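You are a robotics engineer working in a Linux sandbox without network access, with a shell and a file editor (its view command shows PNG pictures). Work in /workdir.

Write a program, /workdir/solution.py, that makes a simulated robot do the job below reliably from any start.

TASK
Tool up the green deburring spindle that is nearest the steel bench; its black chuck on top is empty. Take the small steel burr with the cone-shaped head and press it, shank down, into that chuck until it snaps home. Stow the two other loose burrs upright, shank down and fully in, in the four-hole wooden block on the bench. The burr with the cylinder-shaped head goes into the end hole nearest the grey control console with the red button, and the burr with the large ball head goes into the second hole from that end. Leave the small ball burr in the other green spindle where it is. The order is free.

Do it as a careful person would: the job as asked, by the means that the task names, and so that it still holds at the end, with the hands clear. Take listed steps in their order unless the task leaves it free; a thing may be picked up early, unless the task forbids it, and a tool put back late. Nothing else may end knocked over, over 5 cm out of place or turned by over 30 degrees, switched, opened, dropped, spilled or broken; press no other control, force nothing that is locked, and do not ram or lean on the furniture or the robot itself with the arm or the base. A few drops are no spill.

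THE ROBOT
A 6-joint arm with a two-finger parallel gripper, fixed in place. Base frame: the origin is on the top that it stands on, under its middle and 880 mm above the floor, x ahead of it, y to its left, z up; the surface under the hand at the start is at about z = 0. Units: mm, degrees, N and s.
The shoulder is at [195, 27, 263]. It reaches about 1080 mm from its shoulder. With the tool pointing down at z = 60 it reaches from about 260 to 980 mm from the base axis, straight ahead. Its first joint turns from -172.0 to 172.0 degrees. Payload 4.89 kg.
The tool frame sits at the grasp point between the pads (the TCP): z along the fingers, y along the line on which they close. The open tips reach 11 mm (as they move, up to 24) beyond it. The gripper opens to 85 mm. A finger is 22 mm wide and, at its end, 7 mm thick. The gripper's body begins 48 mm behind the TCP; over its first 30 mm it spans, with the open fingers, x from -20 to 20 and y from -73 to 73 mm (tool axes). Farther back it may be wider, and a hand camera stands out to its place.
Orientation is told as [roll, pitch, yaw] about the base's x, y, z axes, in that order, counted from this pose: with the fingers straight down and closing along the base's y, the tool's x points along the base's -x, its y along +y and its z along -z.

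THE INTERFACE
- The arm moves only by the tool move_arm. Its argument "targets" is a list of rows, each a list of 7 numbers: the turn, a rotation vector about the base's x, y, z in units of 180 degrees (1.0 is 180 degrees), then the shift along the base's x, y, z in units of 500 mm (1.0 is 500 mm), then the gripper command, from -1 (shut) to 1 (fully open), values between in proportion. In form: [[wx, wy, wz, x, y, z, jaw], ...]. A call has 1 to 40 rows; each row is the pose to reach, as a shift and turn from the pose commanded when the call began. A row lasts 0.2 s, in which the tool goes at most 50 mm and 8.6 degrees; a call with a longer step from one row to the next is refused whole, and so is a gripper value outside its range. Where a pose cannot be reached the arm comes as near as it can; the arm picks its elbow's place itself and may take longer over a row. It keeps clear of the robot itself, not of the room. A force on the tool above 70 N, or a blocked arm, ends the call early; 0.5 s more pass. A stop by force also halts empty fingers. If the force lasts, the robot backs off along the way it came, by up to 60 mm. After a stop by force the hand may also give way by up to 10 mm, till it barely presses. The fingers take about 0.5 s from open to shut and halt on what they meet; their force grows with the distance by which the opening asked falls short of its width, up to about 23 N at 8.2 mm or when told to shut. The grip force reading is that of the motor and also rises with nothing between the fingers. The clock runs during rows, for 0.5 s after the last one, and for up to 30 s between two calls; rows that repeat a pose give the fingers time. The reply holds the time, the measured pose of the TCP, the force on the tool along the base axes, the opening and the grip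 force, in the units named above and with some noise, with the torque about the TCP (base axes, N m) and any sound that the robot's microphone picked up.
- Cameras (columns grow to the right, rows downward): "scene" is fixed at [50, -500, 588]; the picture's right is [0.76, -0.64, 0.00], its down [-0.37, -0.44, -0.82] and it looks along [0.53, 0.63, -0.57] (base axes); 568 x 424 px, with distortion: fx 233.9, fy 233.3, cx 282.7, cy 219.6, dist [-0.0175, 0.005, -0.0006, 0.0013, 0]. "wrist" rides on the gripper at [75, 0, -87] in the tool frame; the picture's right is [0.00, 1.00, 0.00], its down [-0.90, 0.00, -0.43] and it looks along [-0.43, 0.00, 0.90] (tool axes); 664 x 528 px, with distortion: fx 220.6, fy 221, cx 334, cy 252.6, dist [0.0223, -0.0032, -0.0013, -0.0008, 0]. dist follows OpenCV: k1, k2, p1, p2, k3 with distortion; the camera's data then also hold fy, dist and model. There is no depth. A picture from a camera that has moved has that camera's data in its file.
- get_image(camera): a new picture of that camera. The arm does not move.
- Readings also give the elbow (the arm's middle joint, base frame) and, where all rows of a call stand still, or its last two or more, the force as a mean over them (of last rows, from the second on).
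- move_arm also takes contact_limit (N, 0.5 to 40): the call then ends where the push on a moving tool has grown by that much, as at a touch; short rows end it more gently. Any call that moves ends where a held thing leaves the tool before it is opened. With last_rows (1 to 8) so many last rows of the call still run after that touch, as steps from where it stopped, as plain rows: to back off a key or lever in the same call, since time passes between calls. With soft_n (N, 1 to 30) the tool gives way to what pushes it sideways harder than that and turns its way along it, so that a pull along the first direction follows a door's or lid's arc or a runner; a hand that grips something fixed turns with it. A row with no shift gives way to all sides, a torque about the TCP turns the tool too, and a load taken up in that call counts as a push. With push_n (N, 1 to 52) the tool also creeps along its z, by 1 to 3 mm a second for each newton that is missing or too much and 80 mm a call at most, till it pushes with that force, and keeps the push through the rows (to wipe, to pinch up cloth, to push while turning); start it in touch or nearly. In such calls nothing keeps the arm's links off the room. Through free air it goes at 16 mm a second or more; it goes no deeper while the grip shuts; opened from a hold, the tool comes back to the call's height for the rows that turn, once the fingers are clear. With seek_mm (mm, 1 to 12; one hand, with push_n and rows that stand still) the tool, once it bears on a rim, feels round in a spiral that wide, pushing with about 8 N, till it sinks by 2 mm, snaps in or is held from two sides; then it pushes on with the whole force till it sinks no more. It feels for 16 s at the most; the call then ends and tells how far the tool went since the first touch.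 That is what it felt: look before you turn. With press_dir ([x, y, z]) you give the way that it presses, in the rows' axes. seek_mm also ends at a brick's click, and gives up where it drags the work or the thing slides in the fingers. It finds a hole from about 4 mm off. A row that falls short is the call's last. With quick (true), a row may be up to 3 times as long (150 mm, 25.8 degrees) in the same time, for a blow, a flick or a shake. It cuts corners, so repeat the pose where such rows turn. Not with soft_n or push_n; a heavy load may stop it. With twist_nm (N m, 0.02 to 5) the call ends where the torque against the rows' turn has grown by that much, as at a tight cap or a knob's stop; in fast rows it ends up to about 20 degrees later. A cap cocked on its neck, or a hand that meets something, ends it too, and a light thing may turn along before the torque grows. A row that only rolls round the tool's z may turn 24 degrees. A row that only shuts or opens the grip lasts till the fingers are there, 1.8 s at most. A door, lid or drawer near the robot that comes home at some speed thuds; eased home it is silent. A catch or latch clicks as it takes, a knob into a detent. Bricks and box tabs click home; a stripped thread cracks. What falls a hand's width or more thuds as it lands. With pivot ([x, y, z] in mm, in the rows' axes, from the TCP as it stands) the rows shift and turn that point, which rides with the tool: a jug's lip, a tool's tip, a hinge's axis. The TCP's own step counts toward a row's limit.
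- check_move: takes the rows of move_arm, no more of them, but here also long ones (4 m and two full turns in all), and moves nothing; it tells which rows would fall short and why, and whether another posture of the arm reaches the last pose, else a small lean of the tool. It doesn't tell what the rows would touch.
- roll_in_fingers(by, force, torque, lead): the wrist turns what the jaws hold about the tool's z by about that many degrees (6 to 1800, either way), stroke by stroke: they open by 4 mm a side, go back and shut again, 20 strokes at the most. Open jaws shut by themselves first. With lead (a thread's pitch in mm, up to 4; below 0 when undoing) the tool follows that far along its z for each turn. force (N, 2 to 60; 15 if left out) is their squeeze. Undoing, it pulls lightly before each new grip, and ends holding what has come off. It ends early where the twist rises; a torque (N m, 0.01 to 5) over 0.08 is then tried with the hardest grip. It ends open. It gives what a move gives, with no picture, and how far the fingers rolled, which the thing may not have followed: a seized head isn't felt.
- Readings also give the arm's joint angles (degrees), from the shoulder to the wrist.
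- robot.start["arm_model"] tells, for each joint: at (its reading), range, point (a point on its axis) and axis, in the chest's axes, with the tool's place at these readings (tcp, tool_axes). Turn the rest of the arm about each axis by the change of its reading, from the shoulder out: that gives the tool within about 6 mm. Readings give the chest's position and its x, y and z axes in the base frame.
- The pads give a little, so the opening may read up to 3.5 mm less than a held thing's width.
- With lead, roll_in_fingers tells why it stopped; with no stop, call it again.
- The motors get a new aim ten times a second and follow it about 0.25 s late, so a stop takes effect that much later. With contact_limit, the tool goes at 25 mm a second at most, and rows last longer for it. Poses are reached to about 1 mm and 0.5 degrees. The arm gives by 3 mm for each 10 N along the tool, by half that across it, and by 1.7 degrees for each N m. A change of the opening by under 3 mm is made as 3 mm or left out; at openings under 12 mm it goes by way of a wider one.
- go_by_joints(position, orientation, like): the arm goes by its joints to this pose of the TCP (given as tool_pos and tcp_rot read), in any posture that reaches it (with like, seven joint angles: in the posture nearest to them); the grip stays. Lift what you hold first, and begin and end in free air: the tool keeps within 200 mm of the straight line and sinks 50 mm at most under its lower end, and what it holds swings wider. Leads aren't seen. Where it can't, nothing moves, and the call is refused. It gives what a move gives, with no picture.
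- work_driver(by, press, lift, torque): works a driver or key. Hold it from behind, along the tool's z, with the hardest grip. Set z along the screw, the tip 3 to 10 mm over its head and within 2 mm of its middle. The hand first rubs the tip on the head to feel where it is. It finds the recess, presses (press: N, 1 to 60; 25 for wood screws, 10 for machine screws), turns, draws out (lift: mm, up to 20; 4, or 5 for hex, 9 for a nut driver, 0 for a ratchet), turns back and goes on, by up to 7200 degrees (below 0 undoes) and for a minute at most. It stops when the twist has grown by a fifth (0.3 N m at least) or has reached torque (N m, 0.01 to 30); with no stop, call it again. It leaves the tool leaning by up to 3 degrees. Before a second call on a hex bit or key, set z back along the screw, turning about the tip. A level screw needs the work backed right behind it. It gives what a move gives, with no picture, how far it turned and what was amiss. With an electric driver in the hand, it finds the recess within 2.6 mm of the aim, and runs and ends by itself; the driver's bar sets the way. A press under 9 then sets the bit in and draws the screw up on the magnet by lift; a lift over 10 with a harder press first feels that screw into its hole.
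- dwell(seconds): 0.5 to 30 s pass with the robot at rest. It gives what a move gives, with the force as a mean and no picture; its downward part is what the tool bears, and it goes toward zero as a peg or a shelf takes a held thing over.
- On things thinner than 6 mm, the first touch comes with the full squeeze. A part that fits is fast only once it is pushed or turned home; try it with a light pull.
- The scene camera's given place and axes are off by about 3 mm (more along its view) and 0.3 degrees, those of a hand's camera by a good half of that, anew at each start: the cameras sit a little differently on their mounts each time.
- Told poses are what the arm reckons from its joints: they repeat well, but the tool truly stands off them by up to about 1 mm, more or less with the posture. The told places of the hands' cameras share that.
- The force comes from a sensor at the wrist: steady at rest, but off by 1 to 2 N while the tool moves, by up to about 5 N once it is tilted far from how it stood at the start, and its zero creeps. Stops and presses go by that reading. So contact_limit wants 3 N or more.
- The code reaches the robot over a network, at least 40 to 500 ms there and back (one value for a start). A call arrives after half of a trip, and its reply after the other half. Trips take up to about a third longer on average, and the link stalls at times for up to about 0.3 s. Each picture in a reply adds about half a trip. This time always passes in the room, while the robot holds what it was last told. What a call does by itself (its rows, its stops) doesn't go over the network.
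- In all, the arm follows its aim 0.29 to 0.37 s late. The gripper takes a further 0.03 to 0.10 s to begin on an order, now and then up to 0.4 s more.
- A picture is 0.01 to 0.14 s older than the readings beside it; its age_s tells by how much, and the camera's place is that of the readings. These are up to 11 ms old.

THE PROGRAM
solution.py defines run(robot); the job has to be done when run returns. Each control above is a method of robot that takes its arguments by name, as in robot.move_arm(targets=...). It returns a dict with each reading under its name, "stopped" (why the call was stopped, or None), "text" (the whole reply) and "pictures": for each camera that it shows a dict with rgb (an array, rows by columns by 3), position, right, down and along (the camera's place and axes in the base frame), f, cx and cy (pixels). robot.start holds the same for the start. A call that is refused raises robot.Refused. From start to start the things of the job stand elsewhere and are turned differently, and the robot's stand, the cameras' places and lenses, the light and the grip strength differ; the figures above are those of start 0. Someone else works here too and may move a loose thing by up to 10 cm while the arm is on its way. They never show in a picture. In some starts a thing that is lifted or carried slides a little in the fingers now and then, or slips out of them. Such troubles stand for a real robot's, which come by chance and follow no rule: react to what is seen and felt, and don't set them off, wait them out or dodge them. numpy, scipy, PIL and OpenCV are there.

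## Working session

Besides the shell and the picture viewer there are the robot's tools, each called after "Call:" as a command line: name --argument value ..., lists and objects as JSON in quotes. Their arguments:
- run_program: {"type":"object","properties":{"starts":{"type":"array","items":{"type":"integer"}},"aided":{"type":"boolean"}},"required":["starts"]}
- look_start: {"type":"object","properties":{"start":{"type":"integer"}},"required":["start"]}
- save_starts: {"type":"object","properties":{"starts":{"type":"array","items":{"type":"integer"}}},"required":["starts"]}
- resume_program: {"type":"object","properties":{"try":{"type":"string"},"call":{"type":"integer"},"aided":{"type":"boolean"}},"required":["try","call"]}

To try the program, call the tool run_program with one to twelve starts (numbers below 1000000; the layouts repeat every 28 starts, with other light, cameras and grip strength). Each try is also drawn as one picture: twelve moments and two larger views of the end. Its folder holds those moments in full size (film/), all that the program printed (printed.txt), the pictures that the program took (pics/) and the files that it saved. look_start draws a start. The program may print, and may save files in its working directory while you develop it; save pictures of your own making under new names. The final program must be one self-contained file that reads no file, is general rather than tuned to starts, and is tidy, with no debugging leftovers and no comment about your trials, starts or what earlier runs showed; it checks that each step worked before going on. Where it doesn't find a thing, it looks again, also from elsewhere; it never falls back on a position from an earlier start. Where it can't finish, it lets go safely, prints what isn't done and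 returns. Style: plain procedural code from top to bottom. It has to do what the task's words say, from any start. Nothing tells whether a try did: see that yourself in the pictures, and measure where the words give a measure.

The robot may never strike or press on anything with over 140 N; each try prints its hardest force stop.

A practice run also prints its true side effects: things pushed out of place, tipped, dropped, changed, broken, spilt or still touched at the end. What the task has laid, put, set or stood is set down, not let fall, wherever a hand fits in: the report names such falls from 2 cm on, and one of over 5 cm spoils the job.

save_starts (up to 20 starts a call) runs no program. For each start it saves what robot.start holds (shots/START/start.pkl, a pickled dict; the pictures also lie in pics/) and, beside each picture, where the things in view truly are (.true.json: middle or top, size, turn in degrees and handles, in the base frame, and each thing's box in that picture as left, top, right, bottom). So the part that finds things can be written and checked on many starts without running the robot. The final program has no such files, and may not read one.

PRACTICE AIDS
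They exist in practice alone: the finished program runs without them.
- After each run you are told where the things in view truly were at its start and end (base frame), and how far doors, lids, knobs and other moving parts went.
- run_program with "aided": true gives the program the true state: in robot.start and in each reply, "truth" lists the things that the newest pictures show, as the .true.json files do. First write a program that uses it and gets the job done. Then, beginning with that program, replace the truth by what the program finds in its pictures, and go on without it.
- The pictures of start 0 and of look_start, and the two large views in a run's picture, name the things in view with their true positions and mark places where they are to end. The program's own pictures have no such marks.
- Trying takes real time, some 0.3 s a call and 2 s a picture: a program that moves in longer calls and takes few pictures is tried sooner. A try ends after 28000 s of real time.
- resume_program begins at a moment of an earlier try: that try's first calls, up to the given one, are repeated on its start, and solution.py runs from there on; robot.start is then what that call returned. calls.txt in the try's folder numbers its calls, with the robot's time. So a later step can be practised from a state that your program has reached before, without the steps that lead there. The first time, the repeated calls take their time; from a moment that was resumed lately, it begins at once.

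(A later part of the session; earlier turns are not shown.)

```bash
cd /workdir; cat src/d_room.py src/e_move.py src/f_find.py
```

```text
# ---------------------------------------------------------------- the arm and the room

def measure_arm(model, chest):
    """The arm's link lengths from its model."""
    points, across = np.array(model["point"], float), np.array(model["axis"][1], float)
    links = np.diff(np.vstack([points, model["tcp"]]), axis=0)
    flat = np.linalg.norm(links - np.outer(links @ across, across), axis=1)
    wrist = np.array(model["tool_axes"][2], float)
    return Record(root=points[0] + chest, upper=flat[2], fore=flat[3],
                  shoulder_out=(points[1] - points[0]) @ across,
                  fore_out=(points[4] - points[0]) @ across,
                  wrist_out=(points[5] - points[0]) @ across,
                  wrist=norm(links[5] - (links[5] @ wrist) * wrist),
                  tool=(links[5] + links[6]) @ wrist)


def wrist_frame(arm, pos, along):
    """The wrist's middle, the axis of the arm's bending joints and that of the fifth joint."""
    middle = pos - arm.tool * along
    out = middle - arm.root
    swing = np.degrees(np.arcsin(min(arm.wrist_out / max(norm(out[:2]), 1.0), 1.0)))
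    across = heading(bearing(out) - swing + 90)
    return middle, across, unit(np.cross(across, along))


def wrist_roll(arm, pos, rot):
    """The angle of the last joint in this pose."""
    fifth = wrist_frame(arm, pos, rot[:, 2])[2]
    return float(np.degrees(np.arctan2(np.cross(fifth, rot[:, 0]) @ rot[:, 2], fifth @ rot[:, 0])))


def arm_balls(arm, pos, rot):
    """Balls (middles, radii) that cover the wrist and the arm, and the room left in the joints."""
    along = rot[:, 2]
    middle, across, fifth = wrist_frame(arm, pos, along)
    second = middle + arm.wrist * fifth
    first = second - (arm.wrist_out - arm.fore_out) * across
    hub = arm.root + arm.fore_out * across
    span = min(norm(first - hub), arm.upper + arm.fore - 1)
    way = unit(first - hub)
    run = (span ** 2 + arm.upper ** 2 - arm.fore ** 2) / (2 * span)
    elbow = hub + run * way + np.sqrt(max(arm.upper ** 2 - run ** 2, 0)) * np.cross(way, across)
    out = (arm.shoulder_out - arm.fore_out) * across
    links = [(pos - 135 * along, middle - 15 * along, 40, 7), (middle, second + 15 * fifth, 42, 6),
             (second, first - 15 * across, 42, 7), (first, elbow, 46, 12),
             (elbow + out, hub + out, 62, 12), (elbow, elbow + out, 53, 5)]
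    middles = np.vstack([np.linspace(a, b, count) for a, b, _, count in links])
    radii = np.concatenate([np.full(count, radius) for _, _, radius, count in links])
    room = min(norm((middle - arm.root)[:2]) - 190, span - 156,
               (arm.upper + arm.fore - 40 - norm(first - hub)) / 2,
               66 - abs(angle_between(across, along) - 90), 170 - abs(wrist_roll(arm, pos, rot)) + 6)
    return middles, radii, room, (hub + out, elbow + out)


def hand_boxes(width):
    """The hand as boxes in the tool frame; the first four are the fingers' ends."""
    half, reach = width / 2, finger_reach(width)
    right = [((-11, half, reach - 38), (11, half + 6.5, reach)),
             ((-11, half + 6.5, reach - 38), (11, half + 12.5, reach - 6)),
             ((-17, half, reach - 70), (17, half + 23, reach - 36))]
    for share in np.linspace(0, 1, 5):
        y = half + 25 + share * (40 - 0.38 * width)
        z = reach - 46 - share * 38
        right.append(((-17, 0, z - 16), (17, y, z)))
    boxes = []
    for low, high in right:
        boxes += [(low, high), ((low[0], -high[1], low[2]), (high[0], -low[1], high[2]))]
    boxes += [((-20, -52, -100), (20, 52, -48)), ((-36, -22, -135), (36, 22, -97)),
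              ((-58, -22, -126), (-36, 22, -77)), ((60, -17, -120), (101, 17, -82)),
              ((36, -9, -131), (75, 9, -103))]
    return np.array(boxes, float)


def hand_shape(job, width):
    """The hand's boxes, points on their edges, and which of those lie on the fingers' ends."""
    width = round(width)
    if width not in job.hands:
        boxes, points, ends = hand_boxes(width), [], []
        for index, (low, high) in enumerate(boxes):
            counts = np.ceil((high - low) / 12).astype(int) + 1
            grid = np.indices(counts).reshape(3, -1).T
            grid = grid[((grid == 0) | (grid == counts - 1)).sum(1) >= 2]
            points.append(low + grid / (counts - 1) * (high - low))
            ends.append(np.full(len(grid), index < 4))
        job.hands[width] = boxes, np.vstack(points), np.concatenate(ends)
    return job.hands[width]


def to_cell(job, points):
    return (points - job.origin) @ job.frame


def from_cell(job, points):
    return job.origin + np.asarray(points, float) @ job.frame.T


def hole_mouth(job, index):
    return from_cell(job, [0, HOLE_Y[index], BLOCK_TOP])


def burr_balls(burr):
    """Balls (middles, radii) that cover a burr."""
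    along = np.arange(3, LENGTH[burr.kind] - 3, 3.0)
    radii = np.where(along > 31, HEAD_RADIUS[burr.kind] + 0.5, 3.0)
    return burr.tip + along[:, None] * burr.axis, radii


def column_gap(job, points):
    return segment_distance(points, job.arm.root * [1, 1, 0], job.arm.root) - 85


def mast_gap(points):
    return np.linalg.norm(points[:, :2] - MAST, axis=1) - 56


def furniture_gap(job, points):
    """How far each point is from the furniture and the robot's stand, less the berth they get."""
    low, high, berth = map(np.array, zip(*job.furniture.values()))
    cell = box_distance(to_cell(job, points)[:, None], low, high) - berth
    stand = box_distance(points[:, None], *zip(PLATE, PEDESTAL)) - 6
    return np.minimum(cell.min(1), stand.min(1))


def clearance(job, pos, rot, width, ignore=None, carried=None):
    """The least room to spare around the hand, the arm and a carried burr in this pose."""
    boxes, points, ends = hand_shape(job, width)
    points = pos + points @ rot.T
    middles, radii, room, upper_arm = arm_balls(job.arm, pos, rot)
    arm_gaps = furniture_gap(job, middles) - radii
    gaps = [room, furniture_gap(job, points).min(), points[~ends, 2].min() - 3,
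            arm_gaps[:7].min() - 2, arm_gaps[7:].min() - 10, (middles[:, 2] - radii).min() - 20,
            column_gap(job, points[::3]).min() - 15,
            (column_gap(job, middles[:32]) - radii[:32]).min() - 26,
            mast_gap(points[::3]).min(), (mast_gap(middles) - radii).min(),
            (box_distance(middles, *PLATE) - radii).min() - 22,
            segment_distance(points[::5], *upper_arm).min() - 80,
            (segment_distance(middles[:13], *upper_arm) - radii[:13]).min() - 70]
    others = [burr_balls(burr) for kind, burr in job.burrs.items() if kind != ignore]
    for spots, sizes in others:
        hand_gaps = box_distance(((spots - pos) @ rot)[:, None], boxes[:, 0], boxes[:, 1]).min(1)
        gaps += [(hand_gaps - sizes).min() - 1.5,
                 (np.linalg.norm(middles - spots[-1], axis=1) - radii).min() - 15]
    if carried is not None:
        spots, sizes = burr_balls(carried)
        spots = pos + spots @ rot.T
        gaps += [(furniture_gap(job, spots) - sizes).min() - 3, (spots[:, 2] - sizes).min() - 3]
        gaps += [np.linalg.norm(spots[:, None] - other, axis=2).min() - 16 for other, _ in others]
    return float(min(gaps))


def between(job, start, end, share):
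    """A pose on the way between two; the last joint turns evenly, so it stays in its range."""
    pos = start[0] + share * (end[0] - start[0])
    swing = Rotation.from_matrix(turn_between(start[1][:, 2], end[1][:, 2])).as_rotvec(degrees=True)
    along = turn(share * swing) @ start[1][:, 2]
    rolls = [wrist_roll(job.arm, *pose) for pose in (start, end)]
    x = turn(along * (rolls[0] + share * (rolls[1] - rolls[0]))) @ wrist_frame(job.arm, pos, along)[2]
    return pos, np.column_stack([x, np.cross(along, x), along])


def way_length(job, start, end, stride, twist):
    """How many even steps, of this stride and twist at the most, lead from one pose to the other."""
    poses = [start] + [between(job, start, end, share) for share in np.arange(1, 9) / 8]
    twists = Rotation.from_matrix([b[1] @ a[1].T for a, b in zip(poses, poses[1:])]).magnitude()
    return max(norm(end[0] - start[0]) / stride, 8 * np.degrees(twists.max()) / twist)


def pose_distance(a, b):
    return norm(a[0] - b[0]) + 200 * Rotation.from_matrix(a[1] @ b[1].T).magnitude()


def via_poses(job, ends):
    """Poses by which a route between these ends may lead."""
    poses = []
    for pos, rot in ends:
        upright = turn_between(rot[:, 2], -UP) @ rot
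        outward = 70 * unit((pos - job.arm.root) * [1, 1, 0])
        poses += [(pos + shift, rot) for shift in (40 * UP, -60 * rot[:, 2], outward + 60 * UP)]
        poses += [(pos - back * rot[:, 2] * [1, 1, 0] + 90 * UP, upright) for back in (0, 200)]
        poses.append((np.r_[pos[:2], max(pos[2], 370)], upright))
        poses += [(from_cell(job, place), way) for place in WAYPOINTS for way in (upright, rot)]
    return poses


def scattered_poses(ends):
    """More poses for a route, strewn around its ends."""
    chance = np.random.default_rng(0)
    return [(pos + chance.normal(0.4 * UP, 1) * spread, turn(chance.normal(0, spread / 4, 3)) @ rot)
            for pos, rot in ends for spread in np.linspace(10, 90, 120)]


def plan_route(job, goal):
    """A short route to the goal that keeps clear of everything, the more so far from its ends."""
    start = job.pos, job.rot
    ends = [(pose, clearance(job, *pose, job.width, carried=job.held)) for pose in (start, goal)]
    if ends[1][1] < -4:
        raise Stuck("no room for the hand where it is to go")
    stops = [start, goal, *via_poses(job, (start, goal))]

    def is_clear(pose):
        wanted = min(margin, *(room - slack + 0.06 * pose_distance(pose, end) for end, room in ends))
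        return clearance(job, *pose, job.width, carried=job.held) >= wanted

    def is_open(a, b):
        shares = np.linspace(1, 0, int(way_length(job, a, b, 10, 5)) + 1, endpoint=False)
        return all(is_clear(between(job, a, b, share)) for share in [*shares[::5], *shares])
    for margin, slack in ((10, 1), (4, 2.5), (0, 3), (-1, 3)):
        if margin < 0:
            stops += scattered_poses((start, goal))
        unseen = {index for index, pose in enumerate(stops) if is_clear(pose)}
        frontier = [(0.0, 0.0, [0])]
        while frontier:
            _, cost, route = heappop(frontier)
            here = stops[route[-1]]
            if route[-1] not in unseen or len(route) > 1 and not is_open(stops[route[-2]], here):
                continue
            if route[-1] == 1:
                return [stops[index] for index in route[1:]]
            unseen.remove(route[-1])
            for index in unseen:
                further = cost + 40 + pose_distance(here, stops[index])
                heappush(frontier, (further + pose_distance(stops[index], goal), further, route + [index]))
    raise Stuck("no clear way for the arm")


# ---------------------------------------------------------------- moving and looking

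def take_readings(job, reply):
    job.pos = np.array(reply["tool_pos"], float)
    job.rot = Rotation.from_euler("xyz", reply["tcp_rot"], degrees=True).as_matrix() @ FINGERS_DOWN
    job.width = float(reply["gripper_width"])
    job.force = np.array(reply["wrist_force"], float)
    job.snapped = job.snapped or "snap" in reply["text"]
    job.stopped = reply["stopped"]


def rows_for(job, poses):
    """Rows of move_arm for these poses, counted from the pose last commanded."""
    return [[*(Rotation.from_matrix(rot @ job.aim[1].T).as_rotvec() / np.pi).tolist(),
             *((pos - job.aim[0]) / 500).tolist(), job.opening / 42.5 - 1] for pos, rot in poses]


def send(job, poses, **options):
    """Run through poses, one to a row. Tells whether the arm was stopped on the way."""
    while poses:
        count = 1
        while (count < min(len(poses), 40)
               and Rotation.from_matrix(poses[count][1] @ job.aim[1].T).magnitude() < 2.8):
            count += 1
        take_readings(job, job.robot.move_arm(targets=rows_for(job, poses[:count]), **options))
        job.aim = (job.pos, job.rot) if job.stopped else poses[count - 1]
        if job.held and (job.width < 2.5 or "left" in (job.stopped or "")):
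            kind, job.last_seen, job.held = job.held.kind, held_tip(job) * [1, 1, 0], None
            raise Lost(f"the {kind} burr slipped out of the fingers")
        if job.stopped:
            return True
        poses = poses[count:]
    return False


def glide(job, route, stride=30.0):
    """Go through the route's poses in free air, starting and ending each leg gently."""
    poses, start = [], job.aim
    for end in route:
        length = way_length(job, start, end, stride, 5)
        if length > 0.003:
            count = int(np.ceil(1.4 * length)) + (length > 0.2)
            steps = np.linspace(0, 1, count + 1)[1:]
            poses += [between(job, start, end, share)
                      for share in steps - 0.35 * np.sin(2 * np.pi * steps) / (2 * np.pi)]
            start = end
    if send(job, poses + [route[-1]]):
        raise Stuck(f"the arm was stopped: {job.stopped}")
    short = norm(job.pos - job.aim[0])
    if short > 1.2:
        job.aim = job.pos, job.rot
    if short > 8:
        raise Stuck("the arm did not reach its goal")


def travel(job, pos, rot):
    """Go to a pose by a clear route."""
    glide(job, plan_route(job, (pos, rot)), 22.0 if job.held else 32.0)


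def land(job, pos, rot, point, within=0.4):
    """Bring a point of the tool to its place; the joints stick, so each try starts from aside."""
    goal = pos + rot @ point
    for attempt in range(4):
        aside = [(pos + 3 * heading(100 * attempt) + 2 * UP, rot)] * bool(attempt)
        glide(job, aside + [(pos, rot)], 10.0)
        miss = goal - job.pos - job.rot @ point
        if norm(miss[:2]) < within:
            return
        pos = job.aim[0] + 0.5 * miss


def feel(job, shift, limit=3.0, stride=1.5):
    """Shift the tool until it touches something. Tells whether it did."""
    (pos, rot), way = job.aim, unit(shift)
    shares = np.linspace(0, 1, int(np.ceil(norm(shift) / stride)) + 1)[1:]
    touched = send(job, [(pos + shift * share, rot) for share in shares], contact_limit=limit)
    if touched:
        job.aim = pos + ((job.pos - pos) @ way) * way, rot
    return touched


def nudge(job, shift):
    """A small shift, after which the force is read at rest."""
    send(job, [(job.aim[0] + shift, job.aim[1])] * 3)


def force_at_rest(job):
    nudge(job, 0)
    return job.force


def settle(job, upward):
    """Step down until the upward force on the tool has reached this reading."""
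    for _ in range(14):
        if job.force[2] < upward:
            nudge(job, -0.4 * UP)


def set_jaws(job, opening):
    if opening != job.opening:
        job.opening = float(opening)
        send(job, [job.aim] * 4)


def look(job):
    """A wrist picture from where the arm stands."""
    view = make_view(job.robot.get_image(camera="wrist")["pictures"]["wrist"],
                     job.pos, job.rot, job.width)
    mount_camera(view, job.mount)
    return view


def go_and_look(job, pos, rot):
    """A picture from this pose, between the fully opened fingers; none if the way is barred."""
    try:
        travel(job, pos, rot)
    except Stuck:
        return []
    set_jaws(job, 85)
    return [look(job)]


def look_from(job, place, yaw):
    """A picture with the camera at this place, or a little higher, and near this yaw."""
    for rise in (0, 30, 70, 120, 200):
        for swing in (0, 15, -15, 30, -30, 50, -50, 75, -75, 110, -110):
            rot = attitude(yaw + swing)
            pos = place + rise * UP - rot @ CAMERA_IN_TOOL
            if clearance(job, pos, rot, 85) > 10:
                return go_and_look(job, pos, rot)
    return []


# ---------------------------------------------------------------- finding the fixed things

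def colour_mask(view, low, high, vivid, bright):
    """Pixels of this range of hues, once the picture's greys have been made neutral."""
    if not hasattr(view, "hsv"):
        rgb = cv2.GaussianBlur(view.rgb.astype(np.float32), (0, 0), 0.6)
        greys = (view.grey > np.percentile(view.grey, 60)) & (np.ptp(rgb, axis=2) < 0.25 * view.grey)
        white = np.median(rgb[greys], axis=0) if greys.any() else np.full(3, 160, np.float32)
        view.hsv = cv2.cvtColor(rgb / white, cv2.COLOR_RGB2HSV)
    hue, saturation, value = np.moveaxis(view.hsv, 2, 0)
    return ((hue - low) % 360 < high - low) & (saturation > vivid) & (value > bright) & (view.free > 0)


def block_guesses(view):
    """Wooden patches of about the block's size, as (middle, bearing), the likeliest first."""
    wood = cv2.morphologyEx(colour_mask(view, 18, 44, 0.3, 0.4).astype(np.uint8),
                            cv2.MORPH_CLOSE, np.ones((3, 3), np.uint8))
    guesses = []
    for pixels in blobs(wood, 60):
        spots = on_level(view, pixels, BLOCK_TOP - 4)[:, :2]
        middle, sizes, slant = cv2.minAreaRect(spots.astype(np.float32))
        if 220 < norm(middle) < 620 and 85 < max(sizes) < 210 and 25 < min(sizes) < 100:
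            misfit = abs(max(sizes) - 153) + abs(min(sizes) - 48)
            guesses.append((misfit, np.array([*middle, 0.0]), slant + 90 * (sizes[1] > sizes[0])))
    return [guess[1:] for guess in sorted(guesses, key=lambda guess: guess[0])]


def hole_merit(view, middles, rim=5.6):
    """How much each place looks like a dark hole of about 7 mm in a lighter, level face."""
    ring = np.array([heading(degrees) for degrees in range(0, 360, 30)])
    inside = sample(view.grey, project(view, middles[:, None] + 1.4 * ring[::2])).mean(1)
    pixels = project(view, middles[:, None] + rim * ring)
    around = np.sort(sample(view.grey, pixels), axis=1)[:, 1]
    return (around - inside) / (around + inside + 10) * in_sight(view, pixels).all(1)


def level_grid(reach, step):
    marks = np.arange(-reach, reach + step / 2, step)
    return np.array([[x, y, 0.0] for x in marks for y in marks])


def find_hole(view, guess, reach, radius):
    """The middle of the open hole within reach of the guess, on the guess's level, or None."""
    middles = guess + level_grid(reach, 0.5)
    merit = hole_merit(view, middles)
    if merit.max() < 0.15:
        return None
    middle, grown = middles[merit.argmax()], 0.0
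    ring = np.array([heading(degrees) for degrees in range(0, 360, 12)])
    for search in (2, 1.2, 1):
        points = middle + (radius + grown) * ring
        pixels = project(view, points)
        along = project(view, points + 0.1 * np.cross(UP, ring)) - pixels
        normals = unit(along[:, ::-1] * [1, -1])
        normals *= np.sign((normals * (pixels - pixels.mean(0))).sum(1))[:, None]
        gap, worth = find_edges(view, pixels, normals, search)
        slope = np.array([((project(view, points + 0.1 * way) - pixels) * normals).sum(1) / 0.1
                          for way in (*np.eye(3)[:2], ring)]).T
        change = np.linalg.solve((slope.T * worth) @ slope + 0.1 * np.eye(3), (slope.T * worth) @ gap)
        middle, grown = middle + [*change[:2], 0], grown + change[2]
    if worth.mean() < 0.8 or np.sqrt(np.mean((gap - slope @ change) ** 2)) > 0.4 or abs(grown) > 0.9:
        return None
    return middle


def set_cell(job, origin, along):
    job.origin = np.array([origin[0], origin[1], 0.0])
    job.frame = turn([0, 0, along - 90])


def high_look(job, place, yaw):
    """A picture from above all the furniture, with the hand as near over a place as it can be."""
    def clear_of_robot(point):
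        out = point - job.arm.root
        way = heading(np.clip(bearing(out), -80, 75))
        return job.arm.root * [1, 1, 0] + np.clip(norm(out[:2]), 400, 750) * way + 400 * UP
    pos = clear_of_robot(place)
    ahead = bearing(pos - job.arm.root) - 20
    goal = pos, attitude(ahead + np.clip(wrap(yaw - ahead), -150, 150))
    halfway = between(job, job.aim, goal, 0.5)
    with suppress(Stuck):
        glide(job, [(clear_of_robot(halfway[0]), halfway[1]), goal], 40.0)
    return look(job)


def find_block(job, views):
    """Find the block from above; views are added to as the search goes on."""
    tried = []
    for sweep in range(9):
        for middle, along in [guess for view in views[::-1] for guess in block_guesses(view)]:
            if any(norm(middle - other) < 40 for other in tried):
                continue
            tried.append(middle)
            views.append(high_look(job, middle + 40 * unit(middle), bearing(middle)))
            for seen, along in block_guesses(views[-1]):
                if norm(seen - middle) < 120:
                    return seen, along
        # Look around from where the hand is, then from farther to the robot's right.
        out = job.pos - job.arm.root
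        place = job.pos if sweep % 3 < 2 else job.arm.root + 400 * heading(max(bearing(out) - 35, -80))
        views.append(high_look(job, place, bearing(out) - 20 + (110, -110, 0)[sweep % 3]))
        views.append(make_view(job.robot.get_image(camera="scene")["pictures"]["scene"]))
    raise Stuck("the wooden block was not found")


def red_buttons(view, middle):
    """Red buttons on a yellow collar, as places on the console's level, near the block."""
    collar = cv2.dilate(colour_mask(view, 42, 66, 0.45, 0.5).astype(np.uint8), np.ones((7, 7), np.uint8))
    places = [on_level(view, pixels.mean(0), 255.0)[0]
              for pixels in blobs(colour_mask(view, -20, 12, 0.35, 0.5), 20)
              if collar[pixels[:, 1], pixels[:, 0]].sum() > 4]
    return [place for place in places if 300 < norm((place - middle)[:2]) < 600]


def green_spindles(view):
    """Places of olive green bodies with black bellows on top."""
    places = []
    for pixels in blobs(colour_mask(view, 72, 120, 0.2, 0.15), 40):
        place = on_level(view, pixels.mean(0), 62.0)[0]
        area = len(pixels) / pixels_per_mm(view, place) ** 2
        top = project(view, place * [1, 1, 0] + level_grid(15, 15) + 135 * UP)
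        dark = np.median(sample(view.hsv[..., 2], top))
        if 700 < area < 14000 and dark < 0.4 and in_sight(view, top).all():
            places.append(place * [1, 1, 0])
    return places


def survey_cell(job, views):
    """Find the block, the console's end of it and the spindle that is nearest the bench."""
    middle, along = find_block(job, views)
    for shift in (None, 130, -130, 260, -260):
        if shift is not None:
            across = along + 90 * np.sign(heading(along + 90) @ middle)
            views.append(high_look(job, middle + shift * heading(along) + 30 * heading(across), across))
        buttons = [place for view in views for place in red_buttons(view, middle)
                   if abs((place - middle) @ heading(along + 90)) < 130]
        spindles = [place for view in views for place in green_spindles(view)
                    if norm(place - middle) < 480]
        if buttons and len(spindles) > 1:
            break
    if not buttons:
        raise Stuck("the console with the red button was not found")
    button = np.median(buttons, axis=0)
    set_cell(job, middle, along + 180 * ((button - middle) @ heading(along) > 0))
    job.furniture = {"block": ((-21, -76, 0), (21, 76, BLOCK_TOP + 1), 1.0),
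                     "console": ((-35, -530, 0), (96, -104, 222), 4.0),
                     "switches": ((-66, -395, 92), (-35, -130, 128), 5.0),
                     "lamps": ((-47, -395, 157), (-35, -130, 183), 4.0),
                     "keys": ((-62, -490, 28), (-36, -440, 190), 8.0),
                     "button": ((-5, -480, 220), (65, -390, 270), 15.0),
                     "spindle frame": ((BENCH_EDGE, 70, 0), (900, 480, 25), 4.0),
                     "fence": ((60, 450, 0), (1500, 1500, 2000), 20.0)}
    job.spindle = np.median(spindles, axis=0) if spindles else None
    if spindles:
        mark_spindle(job, job.spindle, 25.0)
    mark_tray(job, views)


def mark_spindle(job, place, doubt):
    x, y, _ = to_cell(job, place)
    job.furniture["spindle"] = ((x - 75, y - 48, 0), (x + 48, y + 48, 160), doubt + 5)
    job.furniture["nose"] = ((x - 17, y - 17, 0), (x + 17, y + 17, CHUCK_TOP - 17), doubt + 2)
    job.furniture["chuck"] = ((x - 9, y - 9, 0), (x + 9, y + 9, CHUCK_TOP), doubt)


def mark_tray(job, views):
    """Keep clear of the green tray, as far as its rim is seen to reach."""
    corners = []
    for view in views:
        for pixels in blobs(colour_mask(view, 120, 165, 0.2, 0.3), 2500)[:1]:
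            spots = to_cell(job, on_level(view, pixels, 40.0))
            eye = to_cell(job, view.origin)
            corners.append((np.percentile(spots[:, :2], 99.7, axis=0), eye[:2]))
    if corners:
        near = np.max([np.where(corner > eye, corner, corner - 0.1 * (eye - corner))
                       for corner, eye in corners], axis=0)
        x, y = near
        job.furniture.update({"tray's side": ((x - 14, y - 410, 0), (x, y, 42), 4.0),
                              "tray's end": ((x - 270, y - 16, 0), (x, y, 42), 4.0),
                              "tray's floor": ((x - 270, y - 410, 0), (x, y, 8), 4.0),
                              "tray's load": ((x - 270, y - 410, 0), (x - 15, y - 190, 60), 4.0)})


def locate_holes(job):
    """Fix the block by its holes, seen from several sides, and with it the camera's mounting."""
    yaw = bearing(job.frame[:, 0])
    views = look_from(job, from_cell(job, [-50, 25, 200]), yaw)
    places = np.array([[0, y, BLOCK_TOP] for y in HOLE_Y])
    shifts, best = level_grid(14, 1.0), (0.0,)
    for swing in np.arange(-7, 7.5, 0.7) if views else ():
        holes = from_cell(job, places @ turn([0, 0, swing]).T)
        merit = np.sort([hole_merit(views[0], hole + shifts) for hole in holes], axis=0)[1:].mean(0)
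        best = max(best, (merit.max(), swing, merit.argmax()))
    if best[0] < 0.1:
        raise Stuck("the block's holes were not found")
    set_cell(job, job.origin + shifts[best[2]], yaw + 90 + best[1])
    for place, swing in (((60, 15), 180), ((0, 85), -90), ((-15, 10), 0), ((-80, 10), 0)):
        views += look_from(job, from_cell(job, [*place, 185]), yaw + swing)
    sightings = [(view, index, project(view, hole)) for view in views for index in range(4)
                 for hole in [find_hole(view, hole_mouth(job, index), 4, HOLE_RADIUS)]
                 if hole is not None]
    if len(sightings) < 6:
        raise Stuck("the block's holes were not seen well enough")
    origin, along = job.origin, bearing(job.frame[:, 1])

    def misfit(numbers):
        set_cell(job, origin[:2] + numbers[6:8], along + numbers[8])
        for view in views:
            mount_camera(view, numbers[:6])
        misses = [project(view, hole_mouth(job, index)) - pixel for view, index, pixel in sightings]
        return np.r_[np.ravel(misses) / 0.25, numbers[:3] / 1.5, numbers[3:6] / 0.15]
    numbers = least_squares(misfit, np.zeros(9), loss="soft_l1", f_scale=2.0).x
    misfit(numbers)
    job.mount = numbers[:6]
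    return views


def locate_chuck(job):
    """Find the open bore of the spindle's chuck; gives its mouth."""
    if job.spindle is None:
        raise Stuck("the green spindle was not found")
    yaw = chuck_yaw(job)
    guess, views = job.spindle + CHUCK_TOP * UP, []
    for places in (((-60, 30, 170), (-30, -35, 170)), ((-90, -20, 200), (-10, 20, 190))):
        for place in places:
            views += look_from(job, guess + turn([0, 0, yaw]) @ place, yaw)
        middles = guess + level_grid(50, 1.0)
        merit = np.sort([hole_merit(view, middles) for view in views], axis=0)[-2]
        if merit.max() > 0.15:
            mouth = middles[merit.argmax()]
            mark_spindle(job, mouth, 2.0)
            found = [find_hole(view, mouth, 2, BORE_RADIUS)
                     for place in ((-45, 0, 130), (-15, 0, 130))
                     for view in look_from(job, mouth + turn([0, 0, yaw]) @ place, yaw)]
            found = [hole for hole in found if hole is not None]
            if found:
                return np.mean(found, axis=0)
    raise Stuck("the open bore of the chuck was not found")


def chuck_yaw(job):
    """The yaw at the chuck: the camera looks past it at the bare bench."""
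    return bearing(job.origin - job.spindle) - 30 * np.sign(to_cell(job, job.spindle)[1])
```

```bash
cd /workdir; cat src/g_burr.py src/h_pick.py
```

```text
# ---------------------------------------------------------------- finding the burrs

def head_of(burr):
    return burr.tip + GRIP_AT[burr.kind] * burr.axis


def is_lying(burr):
    """Whether the burr lies or leans rather than stands."""
    return angle_between(burr.axis, UP) > 12


def hole_of(job, burr):
    """The number of the block's hole that the burr stands in, or None."""
    for index in range(4):
        if not is_lying(burr) and norm((burr.tip - hole_mouth(job, index))[:2]) < 5:
            return index
    return None


def on_bench(kind, head, axis):
    """A burr that rests on the bench, with its head over this place."""
    tip = head - GRIP_AT[kind] * axis
    return Record(kind=kind, tip=np.r_[tip[:2], 3.0 * (axis[2] < 0.5)], axis=axis, floor=None)


def in_hole(kind, mouth, depth):
    return Record(kind=kind, tip=mouth - depth * UP, axis=UP, floor=mouth[2] + 1.5)


def open_sight(job, eye, point):
    """Whether neither the block nor other furniture stands between the eye and the point."""
    near = to_cell(job, point + np.arange(3, 60, 3)[:, None] * unit(eye - point))
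    line = np.linspace(point + 25 * unit(eye - point), eye, 25)
    return (box_distance(near, *job.furniture["block"][:2]).min() > -1
            and furniture_gap(job, line).min() > -12)


def good_views(job, views, point, count):
    """The views that show this point largest."""
    showing = [view for view in views if in_sight(view, project(view, point[None]))[0]
               and open_sight(job, view.origin, point)]
    return sorted(showing, key=lambda view: norm(view.origin - point))[:count]


def refit(views, burr, reaches=(3, 2, 1.5, 1, 1)):
    """Fit a resting burr anew, as free as its way of resting leaves it."""
    if is_lying(burr):
        frame, spread = turn([0, 0, bearing(burr.axis)]), (3, 3, 0.6, 10, 0.5)
    elif burr.floor is None:
        frame, spread = np.eye(3), (3, 3, 0.6, 0.3, 0.3)
    else:
        frame, spread = np.eye(3), (1.2, 1.2, 0.6, 1.5, 1.5)
    return fit_burr(views, burr.kind, free_pose(burr.kind, burr.tip, burr.axis, frame), spread,
                    floor=burr.floor, reaches=reaches)


def dark_spots(job, view, level):
    """Places on this level over the bench that look like a burr's dark head."""
    x, y = np.meshgrid(np.arange(-450, 112, 1.5), np.arange(-520, 450, 1.5))
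    grid = from_cell(job, np.stack([x, y, np.full_like(x, level)], -1))
    pixels = project(view, grid)
    grey = cv2.GaussianBlur(sample(view.grey, pixels), (0, 0), 0.8)
    ground = cv2.morphologyEx(grey, cv2.MORPH_CLOSE, disc(19))
    dark = cv2.GaussianBlur((ground - grey) / (ground + 15) * in_sight(view, pixels), (0, 0), 2.2)
    spots = grid[(dark > 0.2) & (dark >= cv2.dilate(dark, np.ones((7, 7), np.uint8)))]
    return spots[furniture_gap(job, spots) > -6]


def likeness(view, heads, axes):
    """How much darker than their flanks and ends burrs with these heads and axes would be."""
    along = np.array([-33, -27, -21, -15, -10, -2, 2.0])[:, None]
    flank = np.array([6.5, 6.5, 6.5, 6.5, 7, 9, 9])[:, None]
    spine = heads[:, None] + along * axes[:, None]
    side = unit(np.cross(axes, view.origin - heads))[:, None]
    pixels = project(view, np.stack([spine, spine + flank * side, spine - flank * side]))
    inside, left, right = sample(view.grey, pixels)
    outside = np.minimum(left, right)
    contrast = np.tanh(4 * (outside - inside) / (outside + inside + 20)) * in_sight(view, pixels[0])
    ends = sample(view.grey, project(view, heads[:, None] + np.array([[-52], [22]]) * axes[:, None]))
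    lit = np.clip((ends - inside[:, [0, -1]]) / (outside - inside + 1)[:, [0, -1]].clip(1), 0, 1)
    return contrast.mean(1) * (0.4 + 0.3 * lit.sum(1))


def bench_guesses(job, views):
    """Guesses (likeness, head, axis) at burrs that stand or lie on the bench, the best first."""
    lying = unit([heading(degrees) + 0.065 * UP for degrees in range(0, 360, 6)])
    for view in views:
        if not hasattr(view, "guesses"):
            view.guesses = []
            for level, axes in ((39.0, UP[None]), (5.5, lying)):
                for head in dark_spots(job, view, level):
                    merit = likeness(view, np.tile(head, (len(axes), 1)), axes)
                    if merit.max() > 0.3 and open_sight(job, view.origin, head):
                        view.guesses.append((head, axes[merit.argmax()]))
    rated = []
    for head, axis in [guess for view in views for guess in view.guesses]:
        merits = sorted(likeness(view, head[None], axis[None])[0]
                        for view in good_views(job, views, head, 4))[-3:]
        rated.append((sum(merits) / max(len(merits), min(len(views), 2)), head, axis))
    distinct = []
    for merit, head, axis in sorted(rated, key=lambda guess: -guess[0]):
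        if merit > 0.25 and not any(norm(head - other) < 6 and axis @ way > 0.9
                                    for _, other, way in distinct):
            distinct.append((merit, head, axis))
    return distinct


def name_burr(views, fits):
    """The best of these fits of one burr, with its lead over the other kinds."""
    best = max(fits, key=lambda fit: fit.support)
    best.lead = best.support - max((fit.support for fit in fits if fit.kind != best.kind), default=0)
    best.scale = sorted([pixels_per_mm(view, head_of(best)) for view, support
                         in zip(views, best.supports) if support > 0.5] + [0, 0])[-2]
    return best


def name_in_hole(views, mouth, depths):
    return name_burr(views, [refit(views, in_hole(kind, mouth, depth))
                             for kind in SHAPES for depth in depths])


def overlap(burr, other):
    return np.linalg.norm(burr_balls(burr)[0][:, None] - burr_balls(other)[0], axis=2).min() < 4.5


def sightings(job, views, hunches):
    """What may be burrs in the block, on the bench or at a hunch, the best fit first."""
    fits = []
    for index in range(4):
        mouth = hole_mouth(job, index)
        showing = good_views(job, views, mouth + 15 * UP, 4)
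        if showing and all(find_hole(view, mouth, 1.5, HOLE_RADIUS) is None for view in showing):
            fits.append(name_in_hole(showing, mouth, [HOLE_DEPTH]))
    guesses = [([on_bench(kind, head, axis) for kind in SHAPES], LYING if axis[2] < 0.5 else STANDING)
               for _, head, axis in bench_guesses(job, views)[:10]]
    guesses += [([Record(kind=kind, tip=head - GRIP_AT[kind] * axis, axis=axis)
                  for kind in SHAPES if kind not in job.burrs], ANYHOW) for head, axis in hunches]
    for burrs, spread in guesses:
        showing = good_views(job, views, burrs[0].tip + 28 * burrs[0].axis, 4)
        fits.append(name_burr(showing, [fit_widely(showing, burr, spread) for burr in burrs]))
    distinct = []
    for fit in sorted(fits, key=lambda fit: -fit.support):
        if fit.support > 0.4 and not any(overlap(fit, other) for other in distinct):
            distinct.append(fit)
    return distinct


def is_sure(fit):
    return fit.support > 0.68 and fit.lead > 0.05 and fit.scale > 0.7


def known_burrs(job, view):
    """A mask of the known burrs in a view."""
    mask = np.zeros_like(view.free)
    for burr in job.burrs.values():
        for middle, radius in zip(*burr_balls(burr)):
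            scale = pixels_per_mm(view, middle)
            if middle[2] > (burr.floor or 0) and scale < 5:
                cv2.circle(mask, project(view, middle).round().astype(int).tolist(),
                           int((radius + 2.5) * scale) + 1, 1, -1)
    return mask & view.free


def changes(job, view, earlier):
    """A view divided by an earlier one from the same pose, so that only what is new stays dark."""
    pixels = np.moveaxis(np.indices(view.grey.shape)[::-1], 0, -1)
    places = on_level(view, pixels, BLOCK_TOP / 2).reshape(*view.grey.shape, 3)
    now, before = (cv2.GaussianBlur(each.rgb @ np.float32([0.7, 0.3, 0]), (0, 0), 0.6)
                   for each in (view, earlier))
    ratio = (now + 15) / (sample(before, project(earlier, places)) + 15)
    grey = 150 * np.clip(ratio / np.median(ratio[view.free > 0]), known_burrs(job, view), 1)
    return Record(**{**vars(view), "grey": grey, "free": view.free & earlier.free})


def new_shapes(job, views):
    """Guesses (head, axis) at burrs in any position, from views of the changes around the block."""
    grid = from_cell(job, np.mgrid[-210:220:3, -150:300:3, 4:72:3].T)
    darks = []
    for view in views:
        pixels = project(view, grid)
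        darks.append((1 - sample(cv2.GaussianBlur(view.grey, (0, 0), 1.5), pixels) / 150)
                     * in_sight(view, pixels))
    dark = np.sort(darks, 0)[-3:-1].mean(0)
    axes = np.array([np.sqrt(1 - rise ** 2) * heading(137.5 * index) + rise * UP
                     for index, rise in enumerate(np.linspace(-0.1, 1, 500))])
    order = np.argsort(-dark, axis=None)[:min((dark > 0.15).sum(), 1400):2]
    rated = []
    for head in grid.reshape(-1, 3)[order]:
        merit = np.sort([likeness(view, np.tile(head, (500, 1)), axes) for view in views], 0)[-3:].mean(0)
        merit[head[2] - GRIP_AT["cone"] * axes[:, 2] < -3] = 0
        rated.append((merit.max(), head, axes[merit.argmax()]))
    guesses = []
    for merit, head, axis in sorted(rated, key=lambda guess: -guess[0]):
        if merit > 0.2 and all(norm(head - other) > 9 for other, _ in guesses):
            guesses.append((head, axis))
    return guesses[:10]


def look_at(job, point, count=2):
    """Close pictures of a point, each from another side."""
    views, eyes = [], []
    now = bearing(-job.rot[:, 0])
    for apart in (25, 12):
        for back, height in ((110, 185), (160, 185), (210, 200), (150, 260), (120, 330)):
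            for swing in sorted(range(-180, 180, 20), key=abs):
                eye = np.r_[point[:2], height + max(point[2] - 45, 0)] - back * heading(now + swing)
                rot = attitude(now + swing)
                pos = eye - rot @ CAMERA_IN_TOOL
                if (len(views) < count and len(eyes) < count + 2 and open_sight(job, eye, point)
                        and all(angle_between(eye - point, other - point) > apart for other in eyes)
                        and clearance(job, pos, rot, 85) > 8):
                    views += go_and_look(job, pos, rot)
                    eyes.append(eye)
    return views


def is_near(point, places, reach):
    return any(norm(point - place) < reach for place in places)


def find_burrs(job, kinds, views, hunches=(), spots=()):
    """Find these burrs; where the views leave doubt, look closer and then from other places."""
    stations, spots, visited = list(STATIONS), list(spots), []
    while True:
        doubts = []
        for fit in sightings(job, views[-8:], hunches):
            head = head_of(fit)
            near = [kind for kind, known in job.burrs.items() if overlap(fit, known)
                    and norm(head - head_of(known)) < 12]
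            # Something new that has been seen from close by need not fit so well.
            is_new = is_near(head, [place for place, _ in hunches], 12)
            likely = (is_new and is_near(head, visited, 30) and fit.support > 0.5
                      and not near and len(job.tried[fit.kind]) < 2)
            if (likely or is_sure(fit)) and all(
                    kind in kinds and (kind not in job.burrs or fit.lead > job.burrs[kind].lead)
                    for kind in near + [fit.kind]):
                for kind in near:
                    del job.burrs[kind]
                job.burrs[fit.kind] = fit
            elif not near and fit.support > (0.4 if is_new else 0.66 if stations else 0.55):
                doubts.append(head)
        spots = [spot for spot in doubts + spots if not is_near(spot, visited, 15)]
        if all(kind in job.burrs for kind in kinds):
            return
        if spots and len(visited) < 10:
            visited.append(spots[0])
            views = views + look_at(job, spots[0], 3)
        elif stations:
            *place, yaw = stations.pop(0)
            views = views + look_from(job, from_cell(job, place), bearing(job.frame[:, 0]) + yaw)
        else:
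            return


def find_again(job, kinds):
    """Find burrs that have gone astray, with the help of the first pictures of the block."""
    pairs = [(view, earlier) for earlier in job.survey
             for view in go_and_look(job, earlier.pos, earlier.rot)]
    views = [view for view, _ in pairs]
    # A falling burr may have knocked another one.
    for kind in job.burrs.keys() - job.done:
        showing = good_views(job, views, head_of(job.burrs[kind]), 4)
        if len(showing) > 2 and refit(showing, job.burrs[kind], (1.5, 1)).support < 0.45:
            del job.burrs[kind]
            kinds = kinds + [kind]
    hunches = new_shapes(job, [changes(job, *pair) for pair in pairs]) if len(pairs) > 2 else []
    find_burrs(job, kinds, views, hunches, [job.last_seen * [1, 1, 0] + 30 * UP])


# ---------------------------------------------------------------- taking a burr

def in_tool(burr, pos, rot):
    return Record(kind=burr.kind, tip=(burr.tip - pos) @ rot, axis=burr.axis @ rot)


def held_tip(job):
    return job.pos + job.rot @ job.held.tip


def slant_of(held):
    """The angle from the fingers' direction to the held burr's shank, towards the camera."""
    return float(np.degrees(np.arctan2(-held.axis[0], -held.axis[2])))


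def grip_pose(grip, burr):
    """The pose in which the pads take the burr, at the grip's distance from its tip."""
    spot, reach = burr.tip + grip.at * burr.axis, finger_reach(grip.width)
    if not is_lying(burr):
        rot = attitude(grip.yaw, grip.lean)
        return spot - rot @ [grip.shift, 0, reach - 9], rot
    # The lowest edge of the pads stays just over the bench, with the burr just inside it.
    rot = attitude(grip.yaw + wrap(2 * (bearing(burr.axis) + grip.skew - grip.yaw)) / 2, grip.lean)
    radius = HEAD_RADIUS[burr.kind] if grip.at > 31 else 3.0
    inset = (radius - 0.8) / (abs(rot[2, 0]) + abs(rot[2, 2]))
    return spot - rot @ [np.sign(grip.lean) * (11 - inset) + grip.shift, 0, reach - inset], rot


def head_grip(kind, yaw, lean, shift=0, opening=OPEN):
    return Record(at=GRIP_AT[kind], width=11, skew=0, yaw=yaw, lean=lean, shift=shift, opening=opening)


def room_to_grip(job, grip, burr):
    """The clearance of the hand in a grip and on its way there."""
    pos, rot = grip_pose(grip, burr)
    # The fingertips have to come near what the burr stands in or lies on.
    room = clearance(job, pos + 3 * UP * is_lying(burr), rot, grip.opening, burr.kind)
    if room < -1.5:
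        return room
    return min(room + 7 * (burr.floor is not None), 10,
               clearance(job, pos - 22 * rot[:, 2], rot, grip.opening, burr.kind))


def upright_attitudes(held, rot):
    """Attitudes of the hand, all the way round, in which the held burr stands upright."""
    upright = turn_between(rot @ held.axis, UP) @ rot
    return [turn([0, 0, swing]) @ upright for swing in range(0, 360, 8)]


def room_at_hole(job, held, rot, hole):
    """The clearance of the hand as it sets the burr into a hole and lets go of it."""
    pos = hole.mouth - hole.depth * UP - rot @ held.tip
    return min(clearance(job, pos, rot, OPEN, ignore=held.kind),
               clearance(job, pos + (hole.depth + 12) * UP, rot, 11, ignore=held.kind) - 1)


def suits(job, held, hole):
    """Whether the burr, as it is held, can be set into the hole with room to spare."""
    return -8 < slant_of(held) < 38 and sum(room_at_hole(job, held, rot, hole) > 4
                                            for rot in upright_attitudes(held, FINGERS_DOWN)) > 3


def handling_cost(job, held, hole):
    """How much it counts against a grip that the burr has to be swivelled in it afterwards."""
    if suits(job, held, hole):
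        return 0
    return 6 if plan_swivel(job, held) else np.inf


def plan_grip(job, burr, hole, avoid=()):
    """The best grip by the head for a burr that is to go into a hole, or None."""
    now = bearing(-job.rot[:, 0])
    if is_lying(burr):
        choices = product(LOW_GRIPS, bearing(burr.axis) + np.array([0, 180]))
    else:
        choices = product(product((15, 7, 24, 0, 33, -12, 40, -24, 45, -33, -42, -54), (0, -5, 5)),
                          now + np.array(sorted(range(-180, 180, 6), key=abs)))
    best, costs = Record(merit=-np.inf), {}
    for ((lean, shift), yaw), opening in product(choices, (OPEN, 17)):
        grip = head_grip(burr.kind, yaw, lean, shift, opening)
        cost = 0.25 * abs(lean - 15 * (not is_lying(burr))) + 0.6 * abs(shift) + 0.4 * (OPEN - opening)
        cost += 0.008 * abs(wrap(yaw - now))
        cost += 4 * sum(abs(wrap(yaw - other.yaw)) < 30 and lean == other.lean for other in avoid)
        room = room_to_grip(job, grip, burr) if 10 - cost > best.merit else -np.inf
        if room > -1.5:
            held = in_tool(burr, *grip_pose(grip, burr))
            slant = round(slant_of(held))
            if slant not in costs:
                costs[slant] = handling_cost(job, held, hole)
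            grip.merit = room + 2 * min(room - 2, 0) - cost - costs[slant]
            best = max(best, grip, key=lambda grip: grip.merit)
    return best if np.isfinite(best.merit) else None


def plan_pinch(job, burr, avoid=()):
    """The best grip anywhere on a lying burr, across it or from end to end, or None."""
    length, pinches = LENGTH[burr.kind], []
    holds = [(length / 2, length, skew, length + 8) for skew in (90, 82, 98, 72, 108)]
    holds += [(at, width, skew, width + gap) for at, width in ((3, 6), (14, 6), (GRIP_AT[burr.kind], 11))
              for skew, gap in ((0, 6), (0, 13), (-20, 13), (20, 13), (-40, 28), (40, 28))]
    for (at, width, skew, opening), (lean, shift), swing in product(
            holds, LOW_GRIPS + ((0, -7.5), (0, 7.5)), (0, 180)):
        grip = Record(at=at, width=width, skew=skew, yaw=bearing(burr.axis) + skew + swing,
                      lean=lean, shift=shift, opening=opening)
        room = room_to_grip(job, grip, burr)
        if room > -1.5 and clearance(job, *grip_pose(grip, burr), opening) > min(room, 0) - 3.1:
            grip.merit = min(room, 5) - 0.2 * abs(shift) - 0.03 * abs(lean) - 0.04 * abs(skew)
            grip.merit -= 4 * sum(other.at == at for other in avoid)
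            pinches.append(grip)
    return max(pinches, key=lambda grip: grip.merit, default=None)


def plan_shove(job, burr):
    """The first and last pose in which the shut fingers sweep a lying burr into the open, or None."""
    spots, shoves = burr_balls(burr)[0], []
    for course, swing, lean in product(range(0, 360, 90), range(0, 360, 90), (0, 15, 30, 42)):
        way = job.frame @ heading(course)
        rot = turn(lean * np.cross(UP, way)) @ attitude(bearing(way) + swing)
        low = (hand_shape(job, 0)[1] @ rot[2]).min()
        for spot, back, aside in product(spots[[0, -2]], (16, 24, 34), (0, -4, 4, -8, 8, -12, 12)):
            pos = spot - finger_reach(0) * rot[:, 2] - back * way + aside * np.cross(UP, way)
            pos[2] = 1 - low
            if clearance(job, pos, rot, 0) > -1:
                bite = -min(clearance(job, pos + step * way, rot, 0) for step in (12, 20, 28))
                for stroke in (60, 100, 140) if bite > 5 else ():
                    room = min(clearance(job, pos + step * way, rot, 0, burr.kind)
                               for step in range(0, stroke + 1, 10))
                    open_by = furniture_gap(job, spots + (stroke - back) * way).min()
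                    merit = min(room, 2) + min(bite, 8) + 0.2 * min(open_by, 35) - 0.03 * lean
                    if room > -1 and open_by > 8:
                        shoves.append((merit - 0.01 * stroke, (pos, rot), (pos + stroke * way, rot)))
    return max(shoves, key=lambda shove: shove[0])[1:] if shoves else None


def shove(job, kind, start, end):
    """Sweep a lying burr along the bench with the shut fingers; it has to be found anew."""
    pos, rot = start
    set_jaws(job, min(job.opening, OPEN))
    travel(job, pos + 45 * UP, rot)
    set_jaws(job, 0)
    job.last_seen = head_of(job.burrs.pop(kind))
    if feel(job, -50 * UP) and job.pos[2] < pos[2] + 2.5:
        nudge(job, 1.5 * UP)
        feel(job, end[0] - pos, 8.0, 4.0)
        job.last_seen = job.pos + finger_reach(0) * rot[:, 2]
    glide(job, [(job.aim[0] - 25 * rot[:, 2], rot)], 10.0)


def touch_down(job, grip, burr):
    """Lower the open fingers around a lying burr to just over what it lies on. Tells whether they got there."""
    pos, rot = grip_pose(grip, burr)
    play = ((grip.opening - grip.width) / 2 - 1.5) * rot[:, 1]
    pos = max((pos + share * play for share in (0, 0.3, -0.3, 0.6, -0.6, 1, -1)),
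              key=lambda pos: min(clearance(job, pos + 3 * UP, rot, grip.opening, burr.kind), 1.5))
    glide(job, [(pos - 22 * rot[:, 2], rot)], 10.0)
    if feel(job, pos + 3 * UP - job.aim[0], 5.0, 3.0) and job.pos[2] > pos[2] + 4:
        return False
    feel(job, -6 * UP, stride=1.0)
    nudge(job, (finger_reach(grip.width) - finger_reach(grip.opening) + 0.2) * UP)
    return True


def grasp(job, kind, grip):
    """Close in on a burr, looking again on the way, and grip it. Tells whether it did."""
    burr, views = job.burrs[kind], []
    for back, opening in ((70, 45), (42, 45), (42, grip.opening), (22, grip.opening)):
        pos, rot = grip_pose(grip, burr)
        pos = pos - back * rot[:, 2]
        if back > 22 and (len(views) > 1 or clearance(job, pos, rot, opening) < 3):
            continue
        set_jaws(job, opening)
        if views:
            glide(job, [(pos, rot)], 15.0)
        else:
            travel(job, pos, rot)
        views.append(look(job))
        fit = refit(views[-1:], burr)
        if fit.support < 0.33 or norm(head_of(fit) - head_of(burr)) > 5:
            return False
        if fit.support > 0.5:
            burr = job.burrs[kind] = refit(views, fit, (1.5, 1, 1))
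    slides = (-3, 0, 3) if is_lying(burr) else (0,)
    fits = [refit(views, Record(kind=other, tip=burr.tip + slide * burr.axis, axis=burr.axis,
                                floor=burr.floor)) for other in SHAPES.keys() - job.done for slide in slides]
    best = name_burr(views, fits)
    if best.support > max(0.6, *(fit.support + 0.04 for fit in fits if fit.kind == kind)):
        job.burrs.setdefault(best.kind, best)
        return False
    if not is_lying(burr):
        pos, rot = grip_pose(grip, burr)
        land(job, pos, rot, rot.T @ (head_of(burr) - pos), 0.6)
    if not is_lying(burr) or touch_down(job, grip, burr):
        set_jaws(job, 0)
    if job.opening > 0 or job.width < grip.width - 4:
        let_go(job, grip.opening)
        return False
    job.held = in_tool(burr, job.pos, job.rot)
    if abs(grip.skew) < 45:
        job.held.tip[1], job.held.axis = 0.0, unit(job.held.axis * [1, 0, 1])
    del job.burrs[kind]
    return True


def lift(job):
    """Raise the burr just gripped out of its hole or off the bench."""
    if abs(to_cell(job, held_tip(job))[0]) < 5 and (job.rot @ job.held.axis)[2] > 0.5:
        rise = (HOLE_DEPTH + 10) * UP
    elif clearance(job, job.pos + 20 * UP, job.rot, job.width) > 0:
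        rise = 20 * UP
    else:
        rise = 6 * UP - 15 * job.rot[:, 2]
    glide(job, [(job.aim[0] + rise, job.aim[1])], 6.0)


def swivel_poses(job, held, side, y):
    """Poses that bring the shank aslant to a side of the block and swing it upright against it."""
    inward = side * job.frame[:, 0]
    sense = np.sign(slant_of(held) - BEST_SLANT)
    upright = attitude(bearing(-sense * inward))
    swing = min(abs(slant_of(held) - BEST_SLANT), 45)
    poses = []
    for share in np.linspace(0, 1, 25):
        lean = (1 - share) * (sense * slant_of(held) - swing) + share * sense * BEST_SLANT
        rot = turn(lean * np.cross(UP, inward)) @ upright
        tilt = np.radians(swing * max(1 - 1.3 * share, 0))
        tip = from_cell(job, [-side * (BLOCK_SIDE + 3 * np.cos(tilt)), y, 18 - 7 * share])
        head = tip + GRIP_AT[held.kind] * (np.cos(tilt) * UP - np.sin(tilt) * inward)
        poses.append((head - rot @ head_of(held), rot))
    return [(poses[0][0] - 10 * inward, poses[0][1]), *poses, (poses[-1][0] - 10 * inward, rot)]


def plan_swivel(job, held):
    """The poses of the swivel that has the most room, or None."""
    ways = [swivel_poses(job, held, side, y) for side in (1, -1) for y in (0, 36, -36, 62)]
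    rooms = [min(10, *(clearance(job, *pose, 11, held.kind) for pose in way[::3])) for way in ways]
    return ways[np.argmax(rooms)] if max(rooms) > 0 else None


def straighten(job):
    """Swivel the held burr to the slant that suits every hole, by pushing it against the block."""
    poses = plan_swivel(job, job.held)
    if poses is None:
        raise Stuck(f"no room to stand the {job.held.kind} burr up")
    travel(job, *poses[0])
    if not send(job, poses[1:-1] + poses[-2:-1], contact_limit=18):
        axis = UP @ job.rot
        job.held.tip, job.held.axis = head_of(job.held) - GRIP_AT[job.held.kind] * axis, axis
    glide(job, [(job.aim[0] + poses[-1][0] - poses[-2][0], job.aim[1])], 8.0)


def let_go(job, opening=None):
    """Open the fingers and draw them back from what they held."""
    job.held = None
    set_jaws(job, opening or min(job.width + 13, 85))
    glide(job, [(job.aim[0] - 25 * job.aim[1][:, 2], job.aim[1])], 10.0)


def lay_down(job, attitudes):
    """Set the held burr down on the open bench, where there is room to take it up again."""
    kind, (spots, sizes), choices = job.held.kind, burr_balls(job.held), []
    for x, y, rot in product((-65, -100, -135, 58), (15, 55, 105, -25), attitudes):
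        low = min((spots @ rot[2] - sizes).min(), (hand_shape(job, job.width)[1] @ rot[2]).min())
        pos = from_cell(job, [x, y, 12 - low]) - rot @ spots.mean(0) * [1, 1, 0]
        laid = on_bench(kind, pos + rot @ head_of(job.held), rot @ job.held.axis)
        rooms = [room_to_grip(job, head_grip(kind, bearing(laid.axis) + swing, 0), laid)
                 for swing in (0, 180)]
        merit = min(clearance(job, pos, rot, job.width + 13, carried=job.held), 6) + max(rooms)
        choices.append((merit - 0.005 * pose_distance((pos, rot), job.aim), pos, rot))
    travel(job, *max(choices, key=lambda choice: choice[0])[1:])
    feel(job, -55 * UP, stride=1.0)
    job.last_seen = job.pos + job.rot @ head_of(job.held)
    let_go(job)
```

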